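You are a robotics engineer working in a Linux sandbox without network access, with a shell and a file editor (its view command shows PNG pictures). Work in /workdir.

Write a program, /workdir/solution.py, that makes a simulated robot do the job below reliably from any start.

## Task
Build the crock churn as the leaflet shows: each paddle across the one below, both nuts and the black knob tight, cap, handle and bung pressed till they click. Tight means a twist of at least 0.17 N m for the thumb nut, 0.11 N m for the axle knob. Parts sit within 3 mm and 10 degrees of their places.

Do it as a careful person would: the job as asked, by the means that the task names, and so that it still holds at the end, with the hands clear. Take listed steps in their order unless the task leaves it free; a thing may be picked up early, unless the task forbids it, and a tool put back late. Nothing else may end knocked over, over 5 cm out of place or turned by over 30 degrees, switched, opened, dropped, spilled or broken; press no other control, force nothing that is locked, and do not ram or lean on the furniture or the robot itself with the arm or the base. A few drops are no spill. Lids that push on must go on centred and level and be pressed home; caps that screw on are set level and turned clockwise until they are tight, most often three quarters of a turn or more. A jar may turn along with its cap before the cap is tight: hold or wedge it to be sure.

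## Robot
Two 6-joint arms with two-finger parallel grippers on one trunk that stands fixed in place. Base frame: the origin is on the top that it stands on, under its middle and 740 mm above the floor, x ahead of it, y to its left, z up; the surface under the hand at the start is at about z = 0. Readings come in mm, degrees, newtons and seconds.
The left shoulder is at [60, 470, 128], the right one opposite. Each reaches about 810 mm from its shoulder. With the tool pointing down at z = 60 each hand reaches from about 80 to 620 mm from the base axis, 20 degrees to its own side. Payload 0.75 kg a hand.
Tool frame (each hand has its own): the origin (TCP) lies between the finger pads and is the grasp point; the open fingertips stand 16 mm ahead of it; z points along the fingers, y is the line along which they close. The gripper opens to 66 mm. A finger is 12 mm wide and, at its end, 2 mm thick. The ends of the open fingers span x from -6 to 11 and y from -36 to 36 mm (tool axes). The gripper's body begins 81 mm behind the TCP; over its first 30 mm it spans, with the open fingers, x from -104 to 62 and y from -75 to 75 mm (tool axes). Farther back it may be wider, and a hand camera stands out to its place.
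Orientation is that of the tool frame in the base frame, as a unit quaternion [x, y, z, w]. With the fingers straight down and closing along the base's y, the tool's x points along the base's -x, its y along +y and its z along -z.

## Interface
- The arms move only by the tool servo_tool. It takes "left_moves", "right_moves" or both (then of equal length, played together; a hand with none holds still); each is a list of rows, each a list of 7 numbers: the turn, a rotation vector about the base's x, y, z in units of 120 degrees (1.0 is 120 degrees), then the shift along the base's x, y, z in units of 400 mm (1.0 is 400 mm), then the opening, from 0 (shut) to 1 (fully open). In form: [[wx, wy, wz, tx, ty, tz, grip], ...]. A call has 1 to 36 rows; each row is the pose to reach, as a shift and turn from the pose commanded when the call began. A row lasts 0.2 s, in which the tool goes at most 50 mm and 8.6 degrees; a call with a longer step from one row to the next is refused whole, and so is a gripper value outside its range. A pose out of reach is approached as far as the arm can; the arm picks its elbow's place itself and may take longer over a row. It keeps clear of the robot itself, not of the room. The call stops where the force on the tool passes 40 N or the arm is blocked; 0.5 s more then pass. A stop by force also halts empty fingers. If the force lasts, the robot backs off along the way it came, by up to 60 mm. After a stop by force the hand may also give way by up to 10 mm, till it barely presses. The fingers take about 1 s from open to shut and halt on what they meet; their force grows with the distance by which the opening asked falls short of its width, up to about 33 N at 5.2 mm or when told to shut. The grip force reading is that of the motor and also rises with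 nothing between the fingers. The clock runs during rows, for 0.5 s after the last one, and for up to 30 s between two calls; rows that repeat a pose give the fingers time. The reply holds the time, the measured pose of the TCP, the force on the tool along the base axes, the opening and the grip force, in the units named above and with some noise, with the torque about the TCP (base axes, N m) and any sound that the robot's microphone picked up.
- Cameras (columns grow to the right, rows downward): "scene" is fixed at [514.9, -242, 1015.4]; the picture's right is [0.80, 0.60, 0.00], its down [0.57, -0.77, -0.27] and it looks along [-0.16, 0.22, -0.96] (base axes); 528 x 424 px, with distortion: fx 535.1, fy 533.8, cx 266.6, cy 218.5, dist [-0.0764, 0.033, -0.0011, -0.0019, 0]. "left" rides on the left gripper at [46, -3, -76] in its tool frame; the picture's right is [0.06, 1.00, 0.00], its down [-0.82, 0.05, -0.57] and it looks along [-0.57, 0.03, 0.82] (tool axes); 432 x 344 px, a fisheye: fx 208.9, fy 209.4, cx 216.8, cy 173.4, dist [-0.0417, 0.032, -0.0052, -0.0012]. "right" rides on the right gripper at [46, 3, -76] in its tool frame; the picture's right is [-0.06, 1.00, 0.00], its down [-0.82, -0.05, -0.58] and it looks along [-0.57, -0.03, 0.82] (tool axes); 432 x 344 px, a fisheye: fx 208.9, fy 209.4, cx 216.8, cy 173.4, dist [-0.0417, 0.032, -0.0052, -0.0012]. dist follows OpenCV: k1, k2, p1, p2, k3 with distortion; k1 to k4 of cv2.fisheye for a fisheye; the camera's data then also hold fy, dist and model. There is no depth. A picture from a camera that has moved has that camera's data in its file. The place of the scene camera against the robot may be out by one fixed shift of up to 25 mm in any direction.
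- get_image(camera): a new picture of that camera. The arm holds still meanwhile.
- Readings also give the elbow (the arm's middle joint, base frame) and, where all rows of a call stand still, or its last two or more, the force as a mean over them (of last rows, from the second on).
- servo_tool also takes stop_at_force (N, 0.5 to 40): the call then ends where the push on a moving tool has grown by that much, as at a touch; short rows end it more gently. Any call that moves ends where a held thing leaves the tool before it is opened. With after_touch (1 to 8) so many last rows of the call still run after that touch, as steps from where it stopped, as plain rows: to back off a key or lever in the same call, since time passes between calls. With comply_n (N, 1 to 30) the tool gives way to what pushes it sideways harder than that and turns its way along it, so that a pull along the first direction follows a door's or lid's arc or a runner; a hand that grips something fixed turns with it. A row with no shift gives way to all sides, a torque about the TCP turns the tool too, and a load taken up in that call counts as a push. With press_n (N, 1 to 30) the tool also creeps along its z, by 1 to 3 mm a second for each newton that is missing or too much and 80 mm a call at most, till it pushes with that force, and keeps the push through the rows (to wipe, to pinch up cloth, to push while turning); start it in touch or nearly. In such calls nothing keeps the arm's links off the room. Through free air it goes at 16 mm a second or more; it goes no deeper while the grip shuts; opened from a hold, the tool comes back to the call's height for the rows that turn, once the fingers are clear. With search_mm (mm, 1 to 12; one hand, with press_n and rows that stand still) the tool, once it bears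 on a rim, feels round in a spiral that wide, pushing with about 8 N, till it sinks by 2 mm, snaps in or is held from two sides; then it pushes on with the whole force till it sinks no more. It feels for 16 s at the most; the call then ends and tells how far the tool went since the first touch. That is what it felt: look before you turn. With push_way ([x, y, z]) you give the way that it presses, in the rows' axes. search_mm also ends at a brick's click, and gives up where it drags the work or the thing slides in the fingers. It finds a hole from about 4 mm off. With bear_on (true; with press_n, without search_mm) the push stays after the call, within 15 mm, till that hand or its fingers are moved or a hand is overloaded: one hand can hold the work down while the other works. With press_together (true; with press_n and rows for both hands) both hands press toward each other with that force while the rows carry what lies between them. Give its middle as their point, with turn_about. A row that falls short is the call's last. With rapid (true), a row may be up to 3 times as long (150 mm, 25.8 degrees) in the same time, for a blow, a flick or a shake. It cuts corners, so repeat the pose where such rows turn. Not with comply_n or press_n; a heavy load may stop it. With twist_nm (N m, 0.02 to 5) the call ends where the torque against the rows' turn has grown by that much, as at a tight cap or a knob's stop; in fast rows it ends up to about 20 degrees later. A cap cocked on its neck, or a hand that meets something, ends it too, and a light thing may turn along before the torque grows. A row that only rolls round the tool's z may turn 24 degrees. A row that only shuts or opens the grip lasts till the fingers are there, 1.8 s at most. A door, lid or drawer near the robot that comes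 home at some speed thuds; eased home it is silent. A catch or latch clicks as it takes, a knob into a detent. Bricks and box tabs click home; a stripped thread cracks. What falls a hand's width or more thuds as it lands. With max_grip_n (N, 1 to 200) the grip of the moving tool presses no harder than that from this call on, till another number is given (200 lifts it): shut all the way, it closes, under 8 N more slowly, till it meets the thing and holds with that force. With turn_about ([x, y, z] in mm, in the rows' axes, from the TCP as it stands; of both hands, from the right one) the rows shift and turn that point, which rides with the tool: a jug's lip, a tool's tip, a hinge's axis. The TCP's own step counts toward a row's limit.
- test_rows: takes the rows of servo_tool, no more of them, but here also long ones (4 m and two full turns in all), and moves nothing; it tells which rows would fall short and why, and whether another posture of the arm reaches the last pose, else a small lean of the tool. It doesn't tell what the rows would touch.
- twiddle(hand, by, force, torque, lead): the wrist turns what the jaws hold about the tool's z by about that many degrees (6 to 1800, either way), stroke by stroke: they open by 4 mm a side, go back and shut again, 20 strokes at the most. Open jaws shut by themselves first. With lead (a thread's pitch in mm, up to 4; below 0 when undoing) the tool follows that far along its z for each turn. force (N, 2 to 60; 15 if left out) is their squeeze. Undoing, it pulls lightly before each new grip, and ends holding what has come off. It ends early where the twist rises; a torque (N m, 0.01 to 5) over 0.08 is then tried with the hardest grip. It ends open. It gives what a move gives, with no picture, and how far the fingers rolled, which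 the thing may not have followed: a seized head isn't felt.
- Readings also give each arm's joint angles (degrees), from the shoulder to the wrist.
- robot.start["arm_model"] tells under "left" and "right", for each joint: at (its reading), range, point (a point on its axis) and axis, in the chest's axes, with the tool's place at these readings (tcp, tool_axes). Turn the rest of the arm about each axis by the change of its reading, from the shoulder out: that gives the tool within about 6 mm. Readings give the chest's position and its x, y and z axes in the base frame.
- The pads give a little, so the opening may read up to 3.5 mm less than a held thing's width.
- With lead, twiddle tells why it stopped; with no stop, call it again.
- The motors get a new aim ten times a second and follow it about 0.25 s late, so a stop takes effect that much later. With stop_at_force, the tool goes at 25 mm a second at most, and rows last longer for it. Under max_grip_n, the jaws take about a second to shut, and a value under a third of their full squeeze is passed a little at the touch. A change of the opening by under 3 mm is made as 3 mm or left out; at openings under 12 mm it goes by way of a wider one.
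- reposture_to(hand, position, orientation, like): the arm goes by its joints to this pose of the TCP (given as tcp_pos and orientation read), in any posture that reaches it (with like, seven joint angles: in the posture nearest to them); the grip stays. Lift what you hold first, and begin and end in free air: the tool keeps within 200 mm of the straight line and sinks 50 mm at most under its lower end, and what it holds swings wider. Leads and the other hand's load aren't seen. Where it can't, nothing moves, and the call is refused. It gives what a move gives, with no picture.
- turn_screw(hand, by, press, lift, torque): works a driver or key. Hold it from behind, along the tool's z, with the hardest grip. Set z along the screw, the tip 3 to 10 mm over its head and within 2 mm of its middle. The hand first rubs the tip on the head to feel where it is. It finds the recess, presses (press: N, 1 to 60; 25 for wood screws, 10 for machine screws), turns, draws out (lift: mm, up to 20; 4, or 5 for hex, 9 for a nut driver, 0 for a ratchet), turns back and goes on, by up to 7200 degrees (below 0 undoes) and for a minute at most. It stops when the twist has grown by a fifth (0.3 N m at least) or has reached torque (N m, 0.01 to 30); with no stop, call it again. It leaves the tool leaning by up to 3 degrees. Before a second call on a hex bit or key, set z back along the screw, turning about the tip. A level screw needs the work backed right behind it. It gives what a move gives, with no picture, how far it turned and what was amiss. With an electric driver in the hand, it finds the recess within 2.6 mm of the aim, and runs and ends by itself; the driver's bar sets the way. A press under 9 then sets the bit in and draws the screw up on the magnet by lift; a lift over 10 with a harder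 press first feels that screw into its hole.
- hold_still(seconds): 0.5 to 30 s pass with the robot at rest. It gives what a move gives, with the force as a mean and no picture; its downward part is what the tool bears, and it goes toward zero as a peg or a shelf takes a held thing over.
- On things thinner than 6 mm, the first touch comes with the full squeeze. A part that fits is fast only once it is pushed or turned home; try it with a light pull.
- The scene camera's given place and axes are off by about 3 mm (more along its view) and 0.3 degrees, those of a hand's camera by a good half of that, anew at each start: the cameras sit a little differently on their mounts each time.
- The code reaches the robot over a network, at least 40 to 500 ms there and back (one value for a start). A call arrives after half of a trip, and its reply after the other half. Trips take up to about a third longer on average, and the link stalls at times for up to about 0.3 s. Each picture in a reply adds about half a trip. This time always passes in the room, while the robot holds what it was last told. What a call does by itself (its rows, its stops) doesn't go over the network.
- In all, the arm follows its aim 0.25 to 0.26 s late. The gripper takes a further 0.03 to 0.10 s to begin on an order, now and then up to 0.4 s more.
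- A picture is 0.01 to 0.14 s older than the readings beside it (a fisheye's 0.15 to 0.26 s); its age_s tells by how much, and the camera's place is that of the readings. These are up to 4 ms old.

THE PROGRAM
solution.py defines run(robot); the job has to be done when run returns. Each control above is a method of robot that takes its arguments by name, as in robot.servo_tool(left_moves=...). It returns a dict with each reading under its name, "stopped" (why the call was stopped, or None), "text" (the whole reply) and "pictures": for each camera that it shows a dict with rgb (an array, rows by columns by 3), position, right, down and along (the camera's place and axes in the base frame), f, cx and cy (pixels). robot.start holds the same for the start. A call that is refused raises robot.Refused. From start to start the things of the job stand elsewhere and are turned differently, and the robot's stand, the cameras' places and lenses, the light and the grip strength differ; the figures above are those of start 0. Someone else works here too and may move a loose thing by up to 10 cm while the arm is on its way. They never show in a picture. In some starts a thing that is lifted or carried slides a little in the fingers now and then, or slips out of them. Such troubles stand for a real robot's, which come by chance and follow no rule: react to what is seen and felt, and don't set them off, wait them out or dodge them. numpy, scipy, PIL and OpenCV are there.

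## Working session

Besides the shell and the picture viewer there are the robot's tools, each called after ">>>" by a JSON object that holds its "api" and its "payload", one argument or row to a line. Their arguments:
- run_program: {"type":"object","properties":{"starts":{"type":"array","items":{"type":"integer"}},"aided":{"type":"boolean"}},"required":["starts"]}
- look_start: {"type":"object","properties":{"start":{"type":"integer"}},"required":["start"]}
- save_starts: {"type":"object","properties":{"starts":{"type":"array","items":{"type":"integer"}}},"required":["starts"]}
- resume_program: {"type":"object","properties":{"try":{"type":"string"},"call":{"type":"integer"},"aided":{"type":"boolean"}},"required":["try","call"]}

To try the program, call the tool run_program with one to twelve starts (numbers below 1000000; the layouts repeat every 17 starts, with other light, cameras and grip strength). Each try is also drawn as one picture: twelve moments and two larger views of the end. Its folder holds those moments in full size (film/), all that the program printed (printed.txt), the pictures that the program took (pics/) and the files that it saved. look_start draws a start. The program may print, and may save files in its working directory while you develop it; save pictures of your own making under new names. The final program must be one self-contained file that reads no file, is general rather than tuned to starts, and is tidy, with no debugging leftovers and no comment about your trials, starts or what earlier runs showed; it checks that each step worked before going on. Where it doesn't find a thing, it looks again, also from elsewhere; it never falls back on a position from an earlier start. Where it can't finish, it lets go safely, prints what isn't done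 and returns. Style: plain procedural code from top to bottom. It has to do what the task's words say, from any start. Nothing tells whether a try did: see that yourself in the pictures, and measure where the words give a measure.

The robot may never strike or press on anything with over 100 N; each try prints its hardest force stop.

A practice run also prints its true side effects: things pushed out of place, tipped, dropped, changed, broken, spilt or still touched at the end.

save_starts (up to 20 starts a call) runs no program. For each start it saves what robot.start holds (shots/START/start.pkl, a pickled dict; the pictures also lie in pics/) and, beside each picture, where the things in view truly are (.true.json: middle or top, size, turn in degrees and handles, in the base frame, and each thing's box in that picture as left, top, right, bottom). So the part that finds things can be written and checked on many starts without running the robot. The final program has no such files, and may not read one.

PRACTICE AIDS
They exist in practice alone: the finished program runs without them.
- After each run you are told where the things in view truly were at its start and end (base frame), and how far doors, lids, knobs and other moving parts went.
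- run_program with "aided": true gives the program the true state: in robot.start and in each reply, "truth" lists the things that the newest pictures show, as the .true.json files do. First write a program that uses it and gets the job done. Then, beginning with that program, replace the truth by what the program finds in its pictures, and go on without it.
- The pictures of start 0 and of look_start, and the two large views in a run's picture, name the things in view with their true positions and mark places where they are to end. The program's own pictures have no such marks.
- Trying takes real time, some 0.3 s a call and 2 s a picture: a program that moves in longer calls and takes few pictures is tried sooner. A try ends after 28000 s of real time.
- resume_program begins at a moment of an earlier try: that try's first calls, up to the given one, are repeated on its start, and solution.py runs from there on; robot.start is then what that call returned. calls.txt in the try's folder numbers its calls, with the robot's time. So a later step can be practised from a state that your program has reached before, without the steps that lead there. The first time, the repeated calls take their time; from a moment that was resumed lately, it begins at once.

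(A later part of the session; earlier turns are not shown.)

```bash
cd /workdir; ls; wc -l src/*.py dev/*.py; cat mk; cat src/10_motion.py
```

```text
__pycache__
ck
dev
lib0.py
mk
pics
runs
shots
show
solution.py
src
start0
sum
   204 src/10_motion.py
   236 src/20_vision.py
    52 src/30_shapes.py
   184 src/40_world.py
   236 src/50_plan.py
   212 src/60_grasp.py
   183 src/65_survey.py
   330 src/70_build.py
    98 src/80_run.py
    40 dev/ba1.py
    35 dev/ba2.py
    54 dev/ba3.py
    38 dev/base.py
    32 dev/cal1.py
    25 dev/cal2.py
     6 dev/ck.py
    17 dev/drift.py
    15 dev/e1.py
    38 dev/e10.py
    27 dev/e11.py
    24 dev/e12.py
    22 dev/e13.py
    45 dev/e14.py
    23 dev/e15.py
     5 dev/e16.py
    22 dev/e2.py
    24 dev/e3.py
    28 dev/e4.py
    32 dev/e5.py
    33 dev/e6.py
    20 dev/e7.py
    15 dev/e8.py
    29 dev/e9.py
     5 dev/ed.py
    82 dev/env.py
    42 dev/feat.py
    47 dev/fing.py
    17 dev/ground.py
    85 dev/h.py
    26 dev/kin.py
    16 dev/lean.py
    13 dev/lean2.py
    10 dev/lib0.py
    21 dev/mc.py
    13 dev/mont.py
    23 dev/plans.py
    12 dev/rel.py
    37 dev/shapes.py
    14 dev/spy.py
    22 dev/stock.py
    10 dev/t.py
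    13 dev/touch.py
    12 dev/tq.py
    16 dev/truthworld.py
    38 dev/u.py
   121 dev/vis0.py
  3079 total
#!/bin/sh
cd /workdir; cat src/*.py dev/truthworld.py dev/spy.py dev/h.py dev/$1.py > solution.py; python -m py_compile solution.py
from itertools import product

import numpy as np
from numpy.linalg import inv
import cv2
from scipy.spatial.transform import Rotation
from scipy.optimize import least_squares

HANDS = ('left', 'right')
UP = np.array([0., 0., 1.])
LINK_TO_TOOL = np.array([[0., 0, 1], [0, 1, 0], [-1, 0, 0]])
STICTION = np.radians([.33, .7, .45, .25, .2, .35])      # first guess of each joint's dead band
STIFFNESS = 160                                         # of shoulder and elbow, in N m a radian
S = {}                                                  # all that is known about this job


class Trouble(Exception):
    pass


def turn(w):
    return Rotation.from_rotvec(w).as_matrix()


def rotvec(R):
    return Rotation.from_matrix(R).as_rotvec()


def about(axis, a):
    c, s = np.cos(a), np.sin(a)
    i, j = (axis + 1) % 3, (axis + 2) % 3
    R = np.eye(3)
    R[i, i], R[i, j], R[j, i], R[j, j] = c, -s, s, c
    return R


def wrap(a, period=2 * np.pi):
    return (a + period / 2) % period - period / 2


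def norm(v):
    return float(np.linalg.norm(v))


def first(pair):
    return pair[0]


def new_arm(start, hand):
    model = start['arm_model'][hand]
    pts = np.array(model['point']) + start['chest position']
    tcp = np.array(model['tcp']) + start['chest position']
    S[hand] = dict(shoulder=pts[1], links=(norm(pts[3] - pts[1]), norm(pts[5] - pts[3]), norm(tcp - pts[5])),
                   grip=1., held=None, rest=None, lost=True, lag=np.column_stack([np.zeros(6), STICTION]),
                   lag_cov=np.array([np.diag([.015, d * .3]) ** 2 for d in STICTION]))
    S[hand]['q'] = S[hand]['aim'] = joints(hand, *read_pose(start, hand))


def read_pose(reply, hand):
    return np.array(reply[hand + '_tcp_pos'], float), Rotation.from_quat(reply[hand + '_orientation']).as_matrix()


def chain(hand, q):
    """Elbow, wrist, TCP and tool axes for the angles: azimuth, lift, bend, twist, pitch, roll."""
    upper, fore, tool = S[hand]['links']
    R = about(2, q[0]) @ about(1, -q[1])
    elbow = S[hand]['shoulder'] + upper * R[:, 0]
    R = R @ about(1, q[2])
    wrist = elbow + fore * R[:, 0]
    R = R @ about(0, q[3]) @ about(1, q[4]) @ about(0, q[5])
    return elbow, wrist, wrist + tool * R[:, 0], R @ LINK_TO_TOOL


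def joints(hand, p, R):
    """Inverse of chain; a place out of reach gives a straight arm."""
    upper, fore, tool = S[hand]['links']
    w = p - tool * R[:, 2] - S[hand]['shoulder']
    d = min(norm(w), upper + fore - 1e-3)
    azimuth = np.arctan2(w[1], w[0])
    lift = np.arctan2(w[2], np.hypot(w[0], w[1])) + np.arccos((upper ** 2 + d ** 2 - fore ** 2) / (2 * upper * d))
    bend = np.arccos((d ** 2 - upper ** 2 - fore ** 2) / (2 * upper * fore))
    W = (about(2, azimuth) @ about(1, bend - lift)).T @ R @ LINK_TO_TOOL.T
    return np.array([azimuth, lift, bend, np.arctan2(W[1, 0], -W[2, 0]), np.arccos(np.clip(W[0, 0], -1, 1)),
                     np.arctan2(W[0, 1], W[0, 2])])


def note(reply):
    S['reply'] = reply
    S['clicked'] = S.get('clicked') or any(word in str(reply.get('heard')) for word in ('click', 'snap'))
    for hand in HANDS:
        S[hand].update(q=joints(hand, *read_pose(reply, hand)), gap=reply[hand + '_finger_gap'])
    return reply


def fell_short(reply):
    return bool(reply['stopped']) or any('out of reach' in key for key in reply)


def grips_it(hand):
    width = S[hand]['held']['shape']['width']
    return S[hand]['gap'] > max(width - 6, width / 3)


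def send(hand, aims, grips=None, **options):
    """Play joint aims as rows, in as many calls as they need."""
    arm = S[hand]
    grips = [arm['grip']] * len(aims) if grips is None else grips
    rows, (p0, R0) = [], chain(hand, arm['aim'])[2:]
    for i, (aim, grip) in enumerate(zip(aims, grips)):
        p, R = chain(hand, aim)[2:]
        rows.append([*(rotvec(R @ R0.T) / np.radians(120)).tolist(), *((p - p0) / 400).tolist(), float(grip)])
        if i == len(aims) - 1 or len(rows) == 36 or np.abs(rows[-1][:6]).max() > .8:
            reply = note(S['robot'].servo_tool(**{hand + '_moves': rows}, **options))
            arm['aim'], arm['grip'], rows, p0, R0 = aim, grip, [], p, R
            if fell_short(reply):
                lose_aim(hand)
                break
    if arm['held'] and not grips_it(hand):
        raise Trouble('the %s slipped out of the fingers' % arm['held']['name'])
    return reply


def lose_aim(hand):
    """After a call that moved the aim by itself, it is known only roughly until the next reposture."""
    S[hand].update(aim=S[hand]['q'].copy(), lost=True, rest=None)


def reposture(hand, q):
    """Go by the joints to q, in free air. From then on the commanded pose is known exactly."""
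    arm = S[hand]
    aim = q + arm['lag'][:, 0]
    p, R = chain(hand, aim)[2:]
    reply = note(S['robot'].reposture_to(hand=hand, position=p.tolist(), orientation=Rotation.from_matrix(R).as_quat().tolist()))
    arm['aim'], arm['lost'], arm['rest'] = aim, False, None
    if fell_short(reply):
        lose_aim(hand)
    return reply


def learn_lag(hand, lag, way, travel):
    """A moving joint trails its aim by an offset plus a dead band; keep both up to date."""
    arm = S[hand]
    if np.abs(lag - arm['lag'][:, 0] - way * arm['lag'][:, 1]).max() > np.radians(2.2):
        return
    for j in range(6):
        cov = arm['lag_cov'][j]
        cov += np.diag([2e-4 + (.003, .04, .04, .003, .005, .003)[j] * travel, 1e-4 + .002 * travel]) ** 2
        if way[j]:
            H = np.array([1., way[j]])
            gain = cov @ H / (H @ cov @ H + 1.6e-3 ** 2)
            arm['lag'][j] += gain * (lag[j] - H @ arm['lag'][j])
            cov -= np.outer(gain, H @ cov)
    arm['lag'][:, 0] = np.clip(arm['lag'][:, 0], -.045, .045)
    arm['lag'][:, 1] = np.clip(arm['lag'][:, 1], .3 * STICTION, 2 * STICTION)


def follow(hand, path, learn=True, grip=None, shift=0., **options):
    """Take the joints along a path, leading each by its dead band in the way it is to go, then ease the lead."""
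    arm = S[hand]
    start = arm['q']
    lead, at, way, aims, arm['rest'] = arm['aim'] - start + shift, start.copy(), np.zeros(6), [], None
    for q in path:
        moves = np.abs(q - at) > np.radians([.03, .03, .05, .1, .1, .15])
        way[moves] = np.sign(q - at)[moves]
        at[moves] = q[moves]
        lead[moves] = (arm['lag'][:, 0] + way * arm['lag'][:, 1])[moves]
        aims.append(at + lead)
    aims = spaced(hand, aims)
    aims += aims[-1:] * 2 + [aims[-1] - .7 * way * arm['lag'][:, 1]]
    reply = send(hand, aims, None if grip is None else [grip] * len(aims), **options)
    if learn and not arm['lost']:
        learn_lag(hand, aims[-2] - arm['q'], way * (np.abs(arm['q'] - start) > np.array([.012, .012, .012, .004, .004, .004])), np.abs(path[-1] - start)[1:3].max())
    return reply


def spaced(hand, aims):
    """Put in more rows where a step would be too long."""
    out, last = [], S[hand]['aim']
    for aim in aims:
        (p0, R0), (p1, R1) = chain(hand, last)[2:], chain(hand, aim)[2:]
        n = int(max(norm(p1 - p0) / 46, np.degrees(norm(rotvec(R1 @ R0.T))) / 8.2)) + 1
        out += [last + (aim - last) * (i + 1) / n for i in range(n)]
        last = aim
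    return out


def eased(n):
    parts = np.ones(n) if n < 3 else np.r_[.5, np.ones(n - 1), .5]
    return np.cumsum(parts) / parts.sum()


def line(hand, q0, q1, step):
    """Joint path that takes the TCP straight from q0 to q1, easing in and out."""
    (p0, R0), (p1, R1) = chain(hand, q0)[2:], chain(hand, q1)[2:]
    swing = max(abs(q1[5] - q0[5] - q1[0] + q0[0]), norm(rotvec(R1 @ R0.T)))
    n = int(max(norm(p1 - p0) / step, np.degrees(swing) / 7.5)) + 1
    return [joints(hand, p0 + f * (p1 - p0), chain(hand, q0 + f * (q1 - q0))[3]) for f in eased(n)]


def arc(hand, q0, q1, step):
    """Joint path on which all joints turn evenly."""
    ends = [chain(hand, q0 + f * (q1 - q0))[2:] for f in np.linspace(0, 1, 7)]
    n = max(max(norm(b[0] - a[0]) / step, np.degrees(norm(rotvec(b[1] @ a[1].T))) / 7.5) for a, b in zip(ends, ends[1:]))
    return [q0 + f * (q1 - q0) for f in eased(int(6 * n) + 1)]
```

```bash
cd /workdir; cat src/20_vision.py src/30_shapes.py
```

```text
# ---------------------------------------------------------------- pictures and edge fits

def pose(p=(0, 0, 0), R=np.eye(3)):
    T = np.eye(4)
    T[:3, :3], T[:3, 3] = R, p
    return T


def flat(x=0., y=0., z=0., yaw=0.):
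    return pose((x, y, z), about(2, yaw))


def apply(T, P):
    return np.asarray(P, float) @ T[:3, :3].T + T[:3, 3]


def yaw_of(T):
    return np.arctan2(T[1, 0], T[0, 0])


def nudged(T, d):
    """T shifted by d[:3] and turned by d[3:], both in its own axes."""
    return T @ pose(d[:3], turn(d[3:]))


def apart(A, B):
    """The nudge that takes A to B."""
    D = inv(A) @ B
    return np.r_[D[:3, 3], rotvec(D[:3, :3])]


def camera_pose(pic):
    return pose(pic['position'], Rotation.from_matrix(np.column_stack([pic['right'], pic['down'], pic['along']])).as_matrix())


def pixels(view, X):
    """Pixels of points given in the camera's axes."""
    k, x, y, z = view['dist'], X[..., 0], X[..., 1], X[..., 2]
    if view['model'] == 'fisheye':
        r = np.hypot(x, y) + 1e-9
        t = np.arctan2(r, z)
        t2 = t * t
        s = t * (1 + t2 * (k[0] + t2 * (k[1] + t2 * (k[2] + t2 * k[3])))) / r
        a, b = x * s, y * s
    else:
        x, y = x / z, y / z
        r = x * x + y * y
        s = 1 + r * (k[0] + r * (k[1] + r * k[4]))
        a, b = x * s + 2 * k[2] * x * y + k[3] * (r + 2 * x * x), y * s + k[2] * (r + 2 * y * y) + 2 * k[3] * x * y
    return np.stack([view['f'] * a + view['cx'], view['fy'] * b + view['cy']], -1)


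def sample(image, uv, how=cv2.INTER_LINEAR):
    uv = np.asarray(uv, np.float32)
    if uv.ndim == 2:
        return sample(image, uv[None], how)[0] if len(uv) else np.zeros((0,) + image.shape[2:])
    return cv2.remap(image, uv[..., 0], uv[..., 1], how)


def as_view(pic):
    """A picture with a mask of where the lens shows anything."""
    lit = cv2.blur(pic['rgb'].max(2), (5, 5)) > 6
    v, u = np.indices(lit.shape)
    out = np.hypot(u - pic['cx'], v - pic['cy'])
    clear = (out < np.percentile(out[lit], 99.5) - 4) | (pic['model'] != 'fisheye')
    clear[:4] = clear[-4:] = clear[:, :4] = clear[:, -4:] = False
    return dict(pic, image=pic['rgb'].astype(np.float32), clear=clear.astype(np.uint8))


def finger_lines(gap, side):
    """Corners of a finger's outline as its camera sees it: outer ridge, tip, inner edge."""
    return np.array([(15.7, 17.7, -20), (8.5, 2.3, 16), (8.5, 0, 16), (-1.15, 0, 16), (-18.5, 4.9, -30)]) * (1, side, 1) + (
        0, side * gap / 2, 0)


def hide_fingers(view, mount, gap):
    for side in (-1, 1):
        c = finger_lines(gap, side)
        c = np.vstack([c[0] + (8, side * 70, -12), c[0] + (8, side * 3, -12), c, c[4] + (c[4] - c[3]) * .9])
        uv = pixels(view, apply(inv(mount), np.vstack([np.linspace(a, b, 6) for a, b in zip(c, c[1:])])))
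        far = view['cx'] + side * 400
        uv = np.vstack([(far, uv[0, 1]), uv, (uv[-1, 0], 400), (far, 400)]).round().astype(np.int32)
        cv2.fillPoly(view['clear'], [uv], 0)
        cv2.polylines(view['clear'], [uv], True, 0, 5)


def rod(r, z0, z1, x=0., y=0., bore=0., rims=2):
    return dict(at=np.array([x, y]), r=r, z=(z0, z1), bore=bore, rims=rims)


def block(hx, hy, z0, z1, x=0., y=0.):
    return dict(at=np.array([x, y]), half=np.array([hx, hy]), z=(z0, z1))


def ring(r, z, x=0., y=0.):
    """Edge points of a level circle: place and tangent."""
    a = np.linspace(0, 2 * np.pi, int(8 + 2.2 * r), endpoint=False)
    return np.column_stack([x + r * np.cos(a), y + r * np.sin(a), z + 0 * a, -np.sin(a), np.cos(a), 0 * a])


def stroke(a, b):
    a, b = np.array(a, float), np.array(b, float)
    n = max(1, int(norm(b - a) / 2.6))
    return np.column_stack([a + np.outer((np.arange(n) + .5) / n, b - a), np.tile((b - a) / norm(b - a), (n, 1))])


def frame(hx, hy, z, x=0., y=0.):
    c = [(x + i * hx, y + j * hy, z) for i, j in ((-1, -1), (1, -1), (1, 1), (-1, 1))]
    return np.vstack([stroke(c[i - 1], c[i]) for i in range(4)])


def shaded(solids, P, eye):
    """Which of the points P the solids hide from the eye."""
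    D, out = eye - P + 1e-9, np.zeros(len(P), bool)
    for s in solids:
        ends = (np.array([s['z'][0] + .15, s['z'][1] - .15])[:, None] - P[:, 2]) / D[:, 2]
        t0, t1 = np.maximum(ends.min(0), 0), np.minimum(ends.max(0), 1)
        p, d = P[:, :2] - s['at'], D[:, :2]
        if 'r' in s:
            nearest = np.clip(-(p * d).sum(1) / (d * d).sum(1), t0, t1)
            far = [np.hypot(*(p + t[:, None] * d).T) for t in (nearest, t0, t1)]
            out |= (t0 < t1) & (far[0] < s['r'] - .15) & (np.maximum(far[1], far[2]) > s['bore'] + .15 * (s['bore'] > 0))
        else:
            ends = (np.array([-1, 1])[:, None, None] * (s['half'] - .15) - p) / d
            out |= np.maximum(t0, ends.min(0).max(1)) < np.minimum(t1, ends.max(0).min(1))
    return out


def outline(shape, eye):
    """The edges of a shape that can be seen from the eye, given in the shape's own axes."""
    edges = list(shape.get('marks', []))
    for s in shape['solids']:
        (x, y), (z0, z1) = s['at'], s['z']
        if 'r' in s:
            edges += [ring(s['r'], z, x, y) for z in s['z'][:s['rims']]] + ([ring(s['bore'], z1, x, y)] if s['bore'] else [])
            d = eye[:2] - s['at']
            sides = [np.arctan2(d[1], d[0]) + i * np.arccos(s['r'] / norm(d)) for i in (-1, 1) if norm(d) > 1.2 * s['r']]
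            corners = [s['at'] + s['r'] * np.array([np.cos(a), np.sin(a)]) for a in sides]
        else:
            edges += [frame(*s['half'], z, x, y) for z in s['z']]
            corners = [s['at'] + s['half'] * (i, j) for i in (-1, 1) for j in (-1, 1)]
        edges += [stroke((*c, z0), (*c, z1))[1::2] for c in corners]
    E = np.vstack(edges)
    return E[~shaded(shape['solids'] + shape.get('unseen', []), E[:, :3], eye)]


def seen_edges(view, shape, T, others=()):
    """Edge points of a shape at T (camera axes) that nothing hides, with their pixels and normals in the picture."""
    E = outline(shape, inv(T)[:3, 3])
    for other, U in others:
        E = E[~shaded(other['solids'] + other.get('unseen', []), apply(inv(U) @ T, E[:, :3]), inv(U)[:3, 3])]
    uv = pixels(view, apply(T, E[:, :3]))
    along = pixels(view, apply(T, E[:, :3] + .1 * E[:, 3:])) - uv
    normal = along[:, ::-1] * (1, -1) / (np.linalg.norm(along, axis=1)[:, None] + 1e-12)
    ok = sample(view['clear'], uv, cv2.INTER_NEAREST) > 0
    return E[ok, :3], uv[ok], normal[ok]


def nearest_edges(view, uv, normal, reach):
    """How far along each normal the picture's edge lies, and how strong it is."""
    s = np.arange(-np.ceil(reach) - 1, np.ceil(reach) + 1.1, .5)
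    line = uv[:, None] + s[:, None] * normal[:, None]
    side = .8 * normal[:, None, ::-1] * (1, -1)
    profile = sum(sample(view['image'], line + i * side, cv2.INTER_CUBIC) for i in (-1, 0, 1)) / 3
    g = np.linalg.norm(profile[:, 2:] - profile[:, :-2], axis=2)
    peak = (g[:, 1:-1] >= g[:, :-2]) & (g[:, 1:-1] > g[:, 2:])
    worth = np.where(peak, np.sqrt(g[:, 1:-1]) * np.exp(-.5 * (s[2:-2] / reach) ** 2), 0)
    i, k = worth.argmax(1) + 1, np.arange(len(uv))
    a, b, c = g[k, i - 1], g[k, i], g[k, i + 1]
    return s[i + 1] + .25 * np.clip((a - c) / (a - 2 * b + c - 1e-9), -2, 2), b * (worth.max(1) > 0)


def fit(view, shape, T, spread, others=(), reaches=(4, 3, 2, 1.5, 1.2), prior=None):
    """Fit a shape to the picture from T (camera axes). spread is how far it may be from the prior pose, per
    axis of nudged. Gives the pose, what the picture tells about it, and the share of its edges that were met."""
    prior = T if prior is None else prior
    stiff = np.diag(1 / np.square(spread)) if np.ndim(spread) == 1 else inv(spread)
    for reach in reaches:
        P, uv, normal = seen_edges(view, shape, T, others)
        if len(P) < 8:
            return T, np.zeros((6, 6)), 0.
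        off, strength = nearest_edges(view, uv, normal, reach)
        J = np.column_stack([((pixels(view, apply(nudged(T, d), P)) - uv) * normal).sum(1) / 1e-3 for d in np.eye(6) * 1e-3])
        d, back = np.zeros(6), apart(T, prior)
        for _ in range(6):
            w = np.clip((strength - 5) / 25, 0, 1) / (1 + ((off - J @ d) / (.25 * reach)) ** 2) / .5 ** 2
            told = J.T @ (J * w[:, None])
            d = np.linalg.solve(told + stiff, J.T @ (w * off) + stiff @ back)
        T = nudged(T, d)
    met = np.clip((strength - 5) / 10, 0, 1) * np.exp(-.5 * ((off - J @ d) / .6) ** 2)
    return T, told, float(met.sum() / (len(met) + 5))


def ortho(view, C, centre, half, step):
    """The picture laid on the level plane through centre, and where it is clear. Rows run along y."""
    g = np.arange(-half, half + 1) * step
    X = apply(inv(C), centre + np.stack([*np.meshgrid(g, g), np.zeros((len(g), len(g)))], -1))
    uv = pixels(view, X)
    return sample(view['image'], uv), sample(view['clear'], uv, cv2.INTER_NEAREST) * (X[..., 2] > 0)


def tiles(T, half, radius):
    """The middles of squares, at most radius from middle to edge, that cover a rectangle round T."""
    return apply(T, [(x, y, 0) for x, y in product(*[np.linspace(-h, h, 2 * int(h / radius) + 3)[1::2] for h in half])])


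def search(view, C, shape, guess, radius, yaws, most=3):
    """The likeliest places of an upright shape within radius of the guess, by the run of its edges."""
    eye, centre = C[:3, 3], guess[:3, 3] + shape['face'] * UP
    grain = norm(eye - centre) / view['f']
    step = max(.8 * grain, shape['size'] / 45)
    kernels = []
    for yaw in yaws:
        T = flat(*guess[:3, 3], yaw)
        E = outline(shape, apply(inv(T), eye))
        a, b = [(eye + (P - eye) * (centre[2] - eye[2]) / (P[:, 2:] - eye[2]) - centre)[:, :2] / step
                for P in (apply(T, E[:, :3]), apply(T, E[:, :3] + E[:, 3:]))]
        kernels.append((a.round().astype(int), np.round(np.arctan2(*(b - a).T[::-1]) * 12 / np.pi).astype(int) % 12))
    n, rim = int(radius / step) + 1, max(np.abs(k[0]).max() for k in kernels)
    image, clear = ortho(view, C, centre, n + rim, step)
    gx, gy = [cv2.Sobel(image, cv2.CV_32F, *d) * grain / step / 8 for d in ((1, 0), (0, 1))]
    c, s = (gy * gy - gx * gx).sum(2), -2 * (gx * gy).sum(2)
    runs = [np.sqrt(np.maximum(c * np.cos(a) + s * np.sin(a) - .5 * np.hypot(c, s), 0) * 2) for a in np.arange(12) * np.pi / 6]
    runs = [np.where(clear, g / (g + 10), .2).astype(np.float32) for g in runs]
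    score = np.array([sum(runs[k][rim + y:rim + y + 2 * n + 1, rim + x:rim + x + 2 * n + 1] for (x, y), k in zip(*kernel))
                      / len(kernel[1]) for kernel in kernels])
    best, found = score.max(0), []
    for _ in range(most):
        y, x = np.unravel_index(best.argmax(), best.shape)
        if best[y, x] > 0:
            found.append((float(best[y, x]), flat(*(guess[:3, 3] + step * np.array([x - n, y - n, 0])),
                                                  yaws[score[:, y, x].argmax()])))
        cv2.circle(best, (int(x), int(y)), int(10 / step) + 1, 0, -1)
    return found


# ---------------------------------------------------------------- the things, in mm, each standing on z = 0
# solids and marks give edges, unseen only hides them, bulk is what the hand must keep off; period is the turn after
# which the thing looks the same; width, floor and jaws tell how it is gripped: how wide it is there, how low the
# fingertips may go, and along which of its directions (degrees) the jaws may close. tint bounds the top's log
# brightness, redness and yellowness against the board's, and the log brightness of its middle against the rest.

ANY = range(0, 360, 15)
BOARD = np.array([368.5, 144])
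LUGS = [stroke((s * x0, y0, 84), (s * x1, y1, 84)) for s in (-1, 1)
        for x0, y0, x1, y1 in ((79.7, -9.8, 79.7, 9.8), (60, -9.8, 79.7, -9.8), (60, 9.8, 79.7, 9.8))]
BLADES = [block(16.2, 2.8, 0, 11.6, x) for x in (-27.3, 27.3)]
TEETH = [stroke(about(2, a) @ (10, s * .9, 11.6), about(2, a) @ (15.3, s * .6, 11.6)) for a in np.radians(range(18, 360, 36)) for s in (-1, 1)]
SHEET = [(-210, -96.3, 3.7), (210, -96.3, 3.7), (210, 55.7, 264.5), (-210, 55.7, 264.5)]
BORED = (-1, -.2, -.3, -9), (1, .25, .7, -.35)
SHAPES = dict(
    crock=dict(solids=[rod(2.2, 84, 104, x) for x in (-70, 70)],
               marks=[ring(58.3, 84), ring(49.8, 84), ring(10.8, 22.5), ring(4, 22.5)] + LUGS,
               unseen=[rod(57.5, 0, 83.5, bore=50.5)] + [block(10, 9.3, 76, 83.5, x) for x in (-69, 69)],
               face=84, size=80, period=180),
    shaft=dict(solids=[rod(8.8, 15, 18), block(5, 5, 18, 96.5), rod(2.7, 98.5, 108)],
               bulk=[rod(9, 0, 18), rod(7.1, 18, 98), rod(2.7, 98, 108)],
               face=55, size=9, top=108, period=90, width=10, floor=76, jaws=(0, 90, 180, 270)),
    paddle=dict(solids=[rod(12, 0, 12.4)] + BLADES, marks=[frame(5.2, 5.2, 12.4)],
                face=12, size=44, top=12.4, period=180, width=24, floor=0, jaws=np.arange(0, 360, 7.5), beside=BLADES,
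                ends=[dict(at=(x, 0), width=5.6, jaws=(90, 270), beside=[rod(12, 0, 12.4)]) for x in (-32, 32)]),
    plate=dict(solids=[block(83, 59, 0, 9.7), rod(12.9, 9.7, 21.4, 0, -37.1, 9.25), rod(4.5, 9.7, 31, 0, 45.5), rod(2.1, 31, 40.8, 0, 45.5)],
               marks=[ring(7.65, 9.7), ring(3.55, 9.7, -70), ring(3.55, 9.7, 70)],
               face=10, size=100, top=21.4, period=360, width=26, floor=10, at=(0, -37.1), jaws=[a for a in ANY if 45 <= a % 180 <= 135]),
    nut=dict(solids=[rod(12.1, 2.3, 11.8)], marks=[ring(3.3, 11.8)], tint=BORED,
             face=12, size=12, period=0, width=24.5, top=12, floor=0, jaws=ANY),
    pinion=dict(solids=[], marks=[ring(9.6, 11.6), frame(5.3, 5.3, 11.6)] + TEETH, unseen=[rod(14, 0, 11.5)], bulk=[rod(15, 0, 12)],
                tint=BORED, spins=(0, -15, 15), face=12, size=15, top=12, period=180, width=28, floor=0, jaws=range(0, 360, 36)),
    cap=dict(solids=[rod(8.6, 0, 10, rims=1)], marks=[ring(7.7, 13.7)], unseen=[rod(7.5, 10, 13.5)],
             tint=((-1, .22, -.3, -.2), (.3, 2, .15, .3)), face=13, size=9, top=14, period=0, width=17.5, floor=0, jaws=ANY),
    wheel=dict(solids=[rod(10.8, 7.8, 21.8, bore=5.45), rod(2.7, 7.8, 20.4, 0, 23.7)], marks=[ring(29.25, 7.8)],
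               unseen=[rod(34, 0, 7.7)], bulk=[rod(35, 0, 8), rod(11, 8, 22), rod(3, 8, 21, 0, 23.7)], spins=(0, -10, 10, -20, 20),
               face=8, size=35, top=22, period=360, width=21.6, floor=8, jaws=ANY, beside=[rod(7, 8, 21, 0, 23.7)]),
    knob=dict(solids=[rod(11.9, .5, 11.9)], tint=((-3, -.2, -.3, -.15), (.05, .08, -.02, .2)),
              face=12, size=12, period=0, width=24, top=12, floor=0, jaws=ANY),
    handle=dict(solids=[rod(7.8, 0, 38, rims=1)], marks=[ring(8.3, 48.5)], unseen=[rod(9, 41, 47)], bulk=[rod(9.5, 0, 50)],
                tint=((.05, -.15, -.08, -.15), (.6, .12, .25, .15)), face=25, size=9.5, top=50, period=0, width=18, floor=24, jaws=ANY),
    bung=dict(solids=[rod(7.9, 0, 9.6), rod(11.9, 9.6, 19)], marks=[ring(10, 21)], unseen=[rod(9.8, 19, 20.8)],
              tint=((0, -.07, .02, -.15), (.5, .15, .3, .15)), face=19, size=12, top=21, period=0, width=24, floor=10, jaws=ANY),
    leaflet=dict(solids=[], marks=[stroke(SHEET[i - 1], SHEET[i])[::3] for i in range(4)],
                 bulk=[dict(block(210, 78, 0, 265, 0, -18.5), slope=1.72)], face=100, size=230, period=360),
    board=dict(solids=[], marks=[frame(*BOARD, 0)[::3]], face=0, size=250, period=180),
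    headroom=dict(solids=[block(*BOARD, 0, 110)], size=400),
    socket=dict(solids=[rod(14, 0, 14)], size=14), rack=dict(solids=[block(60, 59, -12, 0)], size=84))
STANDS = dict(shaft='socket', plate='rack')             # what these parts stand on at first
FINGERS = dict(solids=[], marks=[stroke(c[i], c[i + 1]) for c in (finger_lines(66, -1), finger_lines(66, 1)) for i in (0, 2, 3)])
```

```bash
cd /workdir; cat src/40_world.py src/50_plan.py
```

```text
# ---------------------------------------------------------------- where arms, cameras and things truly are
# One Kalman filter holds, for each arm, 6 joint offsets and 3 sags; then 6 errors of the scene camera; then the
# churn's x, y and yaw, and the height of the board.

SLOT = dict(left=0, right=9, scene=18, churn=24)
LOOSE = np.array([4, 4, .3, .003, .003, .12])          # how far a lying thing may be from where it was last seen
FIXED = np.array([.1, .1, .15, .002, .002, .002])
GOOD = .42                                             # share of its edges that a thing must show


def start_filter(start):
    arm = np.radians([.6, .9, .7, 2.5, 2, 3, .9, .7, .7])
    S['x'] = np.r_[np.zeros(27), 10.]
    S['cov'] = np.diag(np.r_[arm, arm, 14, 14, 14, .006, .006, .006, 50, 50, .3, 1.5] ** 2)
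    for hand in HANDS:
        pic = start['pictures'][hand]
        given = inv(pose(*read_pose(start, hand))) @ camera_pose(pic)
        T, _, score = fit(as_view(pic), FINGERS, inv(given), np.array([1.5, 1.5, 2, .002, .002, .002]), reaches=(8, 6, 4, 3, 2, 1.5))
        S[hand].update(mount=inv(T) if score > .6 else given, last_look=S[hand]['q'])


def flex(hand, q, x=None):
    """True joint angles less the read ones."""
    x = (S['x'] if x is None else x)[SLOT[hand]:]
    a, b, c = np.cos([q[1], q[2] - q[1], q[2] - q[1] + q[4]])
    return x[:6] + np.array([0, -x[6] * (.6 * a + .35 * b + .08 * c), x[7] * (.8 * b + .2 * c), 0, x[8] * c, 0])


def tool(hand, q=None, x=None):
    q = S[hand]['q'] if q is None else q
    return pose(*chain(hand, q + flex(hand, q, x))[2:])


def reading_for(hand, T):
    """The joint readings at which the tool truly is at T."""
    q = joints(hand, T[:3, 3], T[:3, :3])
    return q - flex(hand, q - flex(hand, q))


def camera(view, x=None):
    x, name = S['x'] if x is None else x, view['name']
    if name == 'scene':
        return nudged(camera_pose(view), x[SLOT['scene']:SLOT['churn']])
    return tool(name, view['q'], x) @ S[name]['mount']


def base(x=None):
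    x, y, yaw, z = (S['x'] if x is None else x)[SLOT['churn']:]
    return flat(x, y, z, yaw)


def board(x=None):
    return flat(z=base(x)[2, 3])


def loosen(mm):
    """The crock stands loose: allow for its having been pushed so far."""
    i = SLOT['churn'] + np.arange(3)
    S['cov'][i, i] += np.square([mm, mm, mm / 70])


def look(name, reply=None):
    reply = reply or S['robot'].get_image(camera=name)
    view = dict(as_view(reply['pictures'][name]), name=name)
    if name != 'scene':
        arm, i = S[name], SLOT[name] + np.arange(6)
        hide_fingers(view, arm['mount'], arm['gap'] + 1.5 * bool(arm['held']))
        S['cov'][i, i] += (.002 * min(np.abs(arm['q'] - arm['last_look'])[:5].max(), .5) * np.array([.5, .5, .7, 1, 1, 1])) ** 2
        view['q'] = arm['last_look'] = arm['q']
    return view


def part(name, k=0):
    return [t for t in S['things'] if t['name'] == name][k]


def lying(name):
    return [t for t in S['things'] if t['name'] == name and t['state'] == 'lying']


def where(thing, x=None):
    """A thing's pose: in a hand, on the churn, or lying on the board."""
    if thing['state'] == 'held':
        return tool(thing['hand'], x=x) @ thing['pose']
    return (base(x) if thing['state'] == 'built' else board(x)) @ thing['pose']


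def hiders(view, but):
    C = inv(camera(view))
    return [(t['shape'], C @ where(t)) for t in S['things'] if t['shape'] is not but['shape'] and t['state'] in ('held', 'built')]


def measure(view, thing, spread, guess=None, learn=True, shape=None, **how):
    """Fit a thing where it is expected, within spread, and let the filter learn from it. Gives its pose and a score."""
    x, P = S['x'], S['cov']
    T0 = inv(camera(view)) @ where(thing)
    J = np.column_stack([apart(T0, inv(camera(view, x + e)) @ where(thing, x + e)) / 1e-5 for e in np.eye(len(x)) * 1e-5])
    cov = J @ P @ J.T + np.diag(np.square(spread))
    T, told, score = fit(view, shape or thing['shape'], T0 if guess is None else inv(camera(view)) @ guess, cov,
                         hiders(view, thing), prior=T0, **how)
    if learn and score > GOOD:
        gain = P @ J.T @ inv(cov)
        S['x'] = x + gain @ apart(T0, T)
        P = P - gain @ (cov - inv(told + inv(cov))) @ gain.T
        S['cov'] = (P + P.T) / 2
    return camera(view) @ T, score


def yaws_near(shape, yaw, span):
    """The turns worth trying for a shape, within span degrees of yaw."""
    span = min(span, shape['period'] / 2)
    return yaw + np.radians(np.linspace(-span, span, 2 * int(span / min(170 / shape['size'], 12)) + 1))


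def see_landmark(view, radius=0):
    """Measure the crock, or the plate once it covers it; where it is not as expected, search ever wider."""
    mark, before, best = S['landmark'], S['cov'].copy(), (0, None, S['cov'])
    for radius, span, slack in ((radius, 8, 0), (14, 10, 8), (110, 45, 50)):
        W = where(mark)
        loosen(slack)
        found = search(view, camera(view), mark['shape'], W, radius, yaws_near(mark['shape'], yaw_of(W), span), 2) if radius else []
        for guess in [None] + [T for _, T in found]:
            score = measure(view, mark, FIXED, guess, learn=False)[1]
            if score > (max(best[0] + .08, .52) if slack else best[0]):
                best = score, guess, S['cov'].copy()
        if best[0] > (.6 if slack else .68):
            break
    S['cov'] = best[2] if best[0] else before
    return measure(view, mark, FIXED, best[1])[1]


def spun(shape):
    """The turns that a thing may have made unnoticed."""
    return [flat(yaw=a) for a in np.radians(shape.get('spins', [0]))]


def see_lying(view, thing, radius, span):
    """Find a lying thing again within radius and span (degrees) of where it was; true if it was found."""
    W, shape, was = where(thing), thing['shape'], thing['pose']
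    tries = []
    for _, T in search(view, camera(view), shape, W, radius, yaws_near(shape, yaw_of(W), span)):
        thing['pose'] = flat(T[0, 3], T[1, 3], was[2, 3], yaw_of(T))
        tries.append((measure(view, thing, LOOSE, learn=False)[1], thing['pose']))
    score, thing['pose'] = max(tries + [(0, was)], key=first)
    if score < GOOD:
        thing['pose'] = was
        return False
    T, score = measure(view, thing, LOOSE)
    thing['pose'] = flat(T[0, 3], T[1, 3], was[2, 3], yaw_of(T))
    thing['score'] = score
    return True


def see_held(view, thing, spread):
    """Measure how a thing sits in the fingers, even if it has slid there. spread is given along the tool's axes."""
    eye = inv(tool(thing['hand'], view['q'])) @ camera(view)

    def tried(G):
        A = np.kron(np.eye(2), G[:3, :3].T)
        A[:3, 3:] = np.cross(G[:3, :3].T @ (PINCH - G[:3, 3]), G[:3, :3]).T
        T, _, score = fit(view, thing['shape'], inv(eye) @ G, A @ np.diag(np.square(spread)) @ A.T, reaches=(6, 4, 3, 2, 1.5, 1.2))
        return score, eye @ T
    score, G = max((tried(thing['pose'] @ U) for U in spun(thing['shape'])), key=first)
    if score < GOOD + .04:
        slides = [pose(PINCH + (x, 0, z), about(1, a)) @ pose(-PINCH) for x, z, a in product((-4, 0, 4), (-4, 0, 5), np.linspace(-.54, .54, 7))]
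        score, G = max((score + .08, G), *(tried(U @ thing['pose']) for U in slides), key=first)
    if score > GOOD:
        thing['pose'] = G
    return score


def see_built(view, thing, spread):
    """Measure how a part stands in the churn."""
    def tried(U):
        return measure(view, dict(thing, pose=thing['pose'] @ U), spread, learn=False)[::-1]
    score, T = max(map(tried, spun(thing['shape'])), key=first)
    if score < GOOD + .1:
        shifts = [flat(x, y) for x, y in product((-1.7 * spread[0], 0, 1.7 * spread[0]), repeat=2)]
        score, T = max((score, T), *map(tried, shifts), key=first)
    if score > GOOD:
        thing['pose'] = inv(base()) @ T
    return score


# ---------------------------------------------------------------- planning and moving

PINCH = np.array([2.5, 0, 10])                         # where the pads meet a thing, in the tool's axes
TIP = np.array([3.7, 0, 16])                           # the middle of the shut fingertips


def hand_points(gap):
    """Points on the outside of fingers, gripper and camera, in the tool's axes."""
    cuts = np.array([(16, -1.5, 8.5, 2.5), (-20, -15, 16, 18), (-34, -21, 27, 36), (-55, -29, 27, 42)])
    cuts = np.vstack([np.linspace(a, b, n, endpoint=False) for a, b, n in zip(cuts, cuts[1:], (8, 2, 2))] + [cuts[-1]])
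    pts = [(x, s * (gap / 2 + y), z) for z, x0, x1, w in cuts for x in (x0, (x0 + x1) / 2, x1) for y in (1, w) for s in (-1, 1)]
    pts += [(x, y, -81) for x in np.linspace(-104, 62, 9) for y in np.linspace(-1, 1, 7) * (75 if abs(x) < 30 else 42)]
    return np.array(pts + [(x, y, z) for x, z in ((40, -66), (64, -72)) for y in (-22, 0, 22)])


def bulk(shape):
    return shape.get('bulk') or shape['solids'] + shape.get('unseen', [])


def distance(solids, P):
    """How far each of the points P is from the solids."""
    out = []
    for s in solids:
        d = P[:, :2] - s['at']
        if 'r' in s:
            r = np.hypot(*d.T)
            side = np.maximum(r - s['r'], s['bore'] - r if s['bore'] else -99)
        else:
            e = np.abs(d) - s['half']
            side = np.hypot(*np.maximum(e, 0).T) + np.minimum(e.max(1), 0)
        over = P[:, 2] - s['z'][1]
        if 'slope' in s:
            over = np.maximum(over, (P[:, 2] - s['slope'] * (d[:, 1] + s['half'][1])) / np.hypot(1, s['slope']))
        out.append(np.hypot(np.maximum(side, 0), np.maximum(over, 0)) + np.minimum(np.maximum(side, over), 0))
    return np.min(out, 0)


def obstacles(but=None, near=None):
    """The solids of all that stands about; with near, only those round that pose that rise over it."""
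    world = []
    for thing in S['things']:
        if thing['state'] in ('lying', 'built', 'fixed') and thing is not but:
            W, solids = where(thing), bulk(thing['shape'])
            if near is not None:
                close = norm((W - near)[:2, 3]) < 170 + thing['shape']['size']
                solids = [s for s in solids if close and W[2, 3] + s['z'][1] > near[2, 3] + 1]
            world += [(solids, inv(W))] if solids else []
    return world


def room(P, world):
    """The least distance from the points P to the obstacles."""
    return min([distance(solids, apply(U, P)).min() for solids, U in world] + [99])


def body_points(thing):
    pts = []
    for s in bulk(thing['shape']):
        edge = ring(s['r'], s['z'][0], *s['at']) if 'r' in s else frame(*s['half'], s['z'][0], *s['at'])
        pts.append(edge[::4, :3])
    return np.vstack(pts)


def link_room(hand, q):
    """How far the links stay from the leaflet."""
    q = q + flex(hand, q)
    elbow, wrist = chain(hand, q)[:2]
    shoulder, tilt = S[hand]['shoulder'], q[1] + .197
    knee = shoulder + 300 * np.array([np.cos(tilt) * np.cos(q[0]), np.cos(tilt) * np.sin(q[0]), np.sin(tilt)])
    side = 35 * np.array([-np.sin(q[0]), np.cos(q[0]), 0])
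    P = np.vstack([np.linspace(shoulder, knee, 31)[10:] + i * side for i in (-1, 0, 1)] + [np.linspace(elbow, wrist, 16)])
    return distance(bulk(SHAPES['leaflet']), apply(inv(where(part('leaflet'))), P)).min() - 29


def arm_room(hand, q):
    """Like link_room, but below zero also where a joint would be near its end."""
    ends = np.degrees([q[1] - .2, q[2] - .2, q[4] - .2, 2.18 - q[4], 1.9 - abs(q[3]), 2.95 - abs(q[5])]).min()
    return ends if ends < 0 else link_room(hand, q)


def guarded(hand, path):
    """The path, unless it would take the arm into the leaflet."""
    if min(link_room(hand, q) for q in path) < min(-2, link_room(hand, S[hand]['q']) - 2):
        raise Trouble('the %s arm cannot get there past the leaflet' % hand)
    return path


def can_reach(hand, T):
    q = joints(hand, T[:3, 3], T[:3, :3])
    return arm_room(hand, q) > 0


def raised(T, dz):
    return flat(z=dz) @ T


def grasp(shape, jaws, lean):
    """A thing's pose in the tool's axes, with the jaws closing along jaws and the fingers leaning about that line."""
    drop = (16 - PINCH[2]) * np.cos(lean) + (8.5 - PINCH[0]) * abs(np.sin(lean))
    R = pointing(jaws - np.pi / 2, lean)
    return inv(pose(np.r_[shape.get('at', (0, 0)), shape['floor'] + 2 + drop] - R @ PINCH, R))


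def go(hand, T, step=40, **how):
    return follow(hand, guarded(hand, line(hand, S[hand]['q'], reading_for(hand, T), step)), **how)


def heading(hand, P):
    return np.arctan2(*(P - S[hand]['shoulder'])[1::-1])


def pointing(toward, lean):
    """The tool's axes with the fingers down and leaning out that way, its camera on the near side."""
    return about(2, toward) @ about(1, np.pi - lean)


def lifted_clear(hand, T, height=0, points=TIP[None]):
    """T raised till all the points are over the height; leaned and drawn in as far as the arm needs for that."""
    toward = np.r_[(T[:3, 3] - S[hand]['shoulder'])[:2], 0]
    toward /= norm(toward)
    for lean in np.radians([0, 6, 12, 18, 24, 30]):
        U = pose(T[:3, 3], turn(lean * np.cross(toward, UP)) @ T[:3, :3])
        U = raised(U, max(0, height - apply(U, points)[:, 2].min()))
        if can_reach(hand, U):
            break
    return U


def rise(hand, height, step=10):
    go(hand, lifted_clear(hand, raised(tool(hand), height)), step, learn=False)


def travel(hand, T, grip=None):
    """Take the hand to T over everything that stands in between."""
    arm, world, T = S[hand], obstacles(), lifted_clear(hand, T)
    points = hand_points(arm['gap'] if grip is None else max(arm['gap'], 66 * grip))
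    if arm['held']:
        points = np.vstack([points, apply(arm['held']['pose'], body_points(arm['held']))])
    now = tool(hand)
    need = min(18, room(apply(now, points), world) - 2, room(apply(T, points), world) - 2)
    spare = min(16, arm_room(hand, arm['q']), arm_room(hand, reading_for(hand, T))) - 1
    for height in range(0, 260, 20):
        q0, q1 = [reading_for(hand, lifted_clear(hand, U, height, points)) for U in (now, T)]
        across = arc(hand, q0, q1, 40)
        P = np.vstack([apply(tool(hand, q), points) for q in across])
        if (room(P, world) > max(need, min(18, height / 6)) and min(arm_room(hand, q) for q in across) > spare
                and P[:, 2].min() > min(board()[2, 3] + 15, apply(T, points)[:, 2].min() - 1)):
            break
    end = reading_for(hand, T)
    path = across if np.abs(q0 - arm['q']).max() < .01 else line(hand, arm['q'], q0, 30) + across
    if np.abs(end - q1).max() > .01:
        path = path + line(hand, q1, end, 25)
    if arm['lost']:
        if np.abs(q0 - arm['q']).max() > .01:
            follow(hand, line(hand, arm['q'], q0, 30))
        reposture(hand, arm['q'])
        return travel(hand, T, grip)
    if fell_short(follow(hand, guarded(hand, path), grip=grip)):
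        raise Trouble('the %s arm was stopped on its way' % hand)
    if norm((tool(hand) - T)[:3, 3]) > 14:
        reposture(hand, end)


def resting(hand):
    """The readings at which a dip will leave the joints."""
    arm = S[hand]
    return arm['q'].copy() if arm['rest'] is None else arm['aim'] + arm['rest']


def wrist_for(hand, T, point):
    """Readings that put a point of the tool where T has it, with azimuth and bend left as they stand."""
    q, free = resting(hand), [1, 3, 4, 5]

    def miss(q):
        U = tool(hand, q)
        return np.r_[apply(U, point) - apply(T, point), 50 * rotvec(U[:3, :3] @ T[:3, :3].T)[2]]
    for _ in range(3):
        J = np.column_stack([(miss(q + e) - miss(q)) / 1e-5 for e in np.eye(6)[free] * 1e-5])
        q[free] -= np.linalg.solve(J.T @ J + np.eye(4), J.T @ miss(q))
    return q


def lifted(hand, q, height):
    """q with the whole arm swung up about the shoulder by that height."""
    return q + np.eye(6)[1] * height / norm((chain(hand, q)[2] - S[hand]['shoulder'])[:2])


def dip(hand, T, point, height=0., step=3, free=True):
    """Swing the arm about its shoulder till a point of the tool is so high over its place in T. The other joints
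    shake loose meanwhile and come to rest at steady offsets from their aims, so this is the finest move there is."""
    arm = S[hand]
    rest, goal, end = arm['rest'], wrist_for(hand, T, point), arm['q'].copy()
    end[1] = lifted(hand, goal, height)[1]
    reply = follow(hand, arc(hand, arm['q'], end, step), learn=free, shift=(goal - resting(hand)) * (0, 0, 0, 1, 1, 1))
    if not arm['lost']:
        now = arm['q'] - arm['aim']
        arm['rest'] = rest if not free else now if rest is None else .4 * rest + .6 * now
    return reply


def settle(hand, T, point, height, step=10):
    """Stand so high over T that a dip ends there, with the last millimetres left to the wrist."""
    arm = S[hand]
    for _ in range(3):
        goal = lifted(hand, reading_for(hand, T), height + 8)
        if arm['rest'] is None:
            follow(hand, guarded(hand, line(hand, arm['q'], goal, step)))
        elif norm(apart(tool(hand, wrist_for(hand, T, point)), T)[3:]) > np.radians(1.2):
            back = lifted(hand, goal, 8) - (np.sign(goal[0] - arm['q'][0]) * .012, 0, .015, 0, 0, 0)
            follow(hand, [back] * 2 + arc(hand, back, goal, 6))
        else:
            return
        dip(hand, T, point, height)


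def lower(hand, T):
    """Dip till the pads are at T, and again where the arm has stuck short of it."""
    for _ in range(3):
        dip(hand, T, PINCH, step=5)
        if (tool(hand) - T)[2, 3] < 1.8:
            return


def set_jaws(hand, gap, **how):
    send(hand, [S[hand]['aim']], [min(gap / 66, 1.)], **how)


def parking(hand):
    return pose(S[hand]['shoulder'] * (1, 1.05, 0) + (310, 0, 300), about(1, np.pi))


def park(hand):
    if norm((tool(hand) - parking(hand))[:3, 3]) > 40:
        travel(hand, parking(hand))
```

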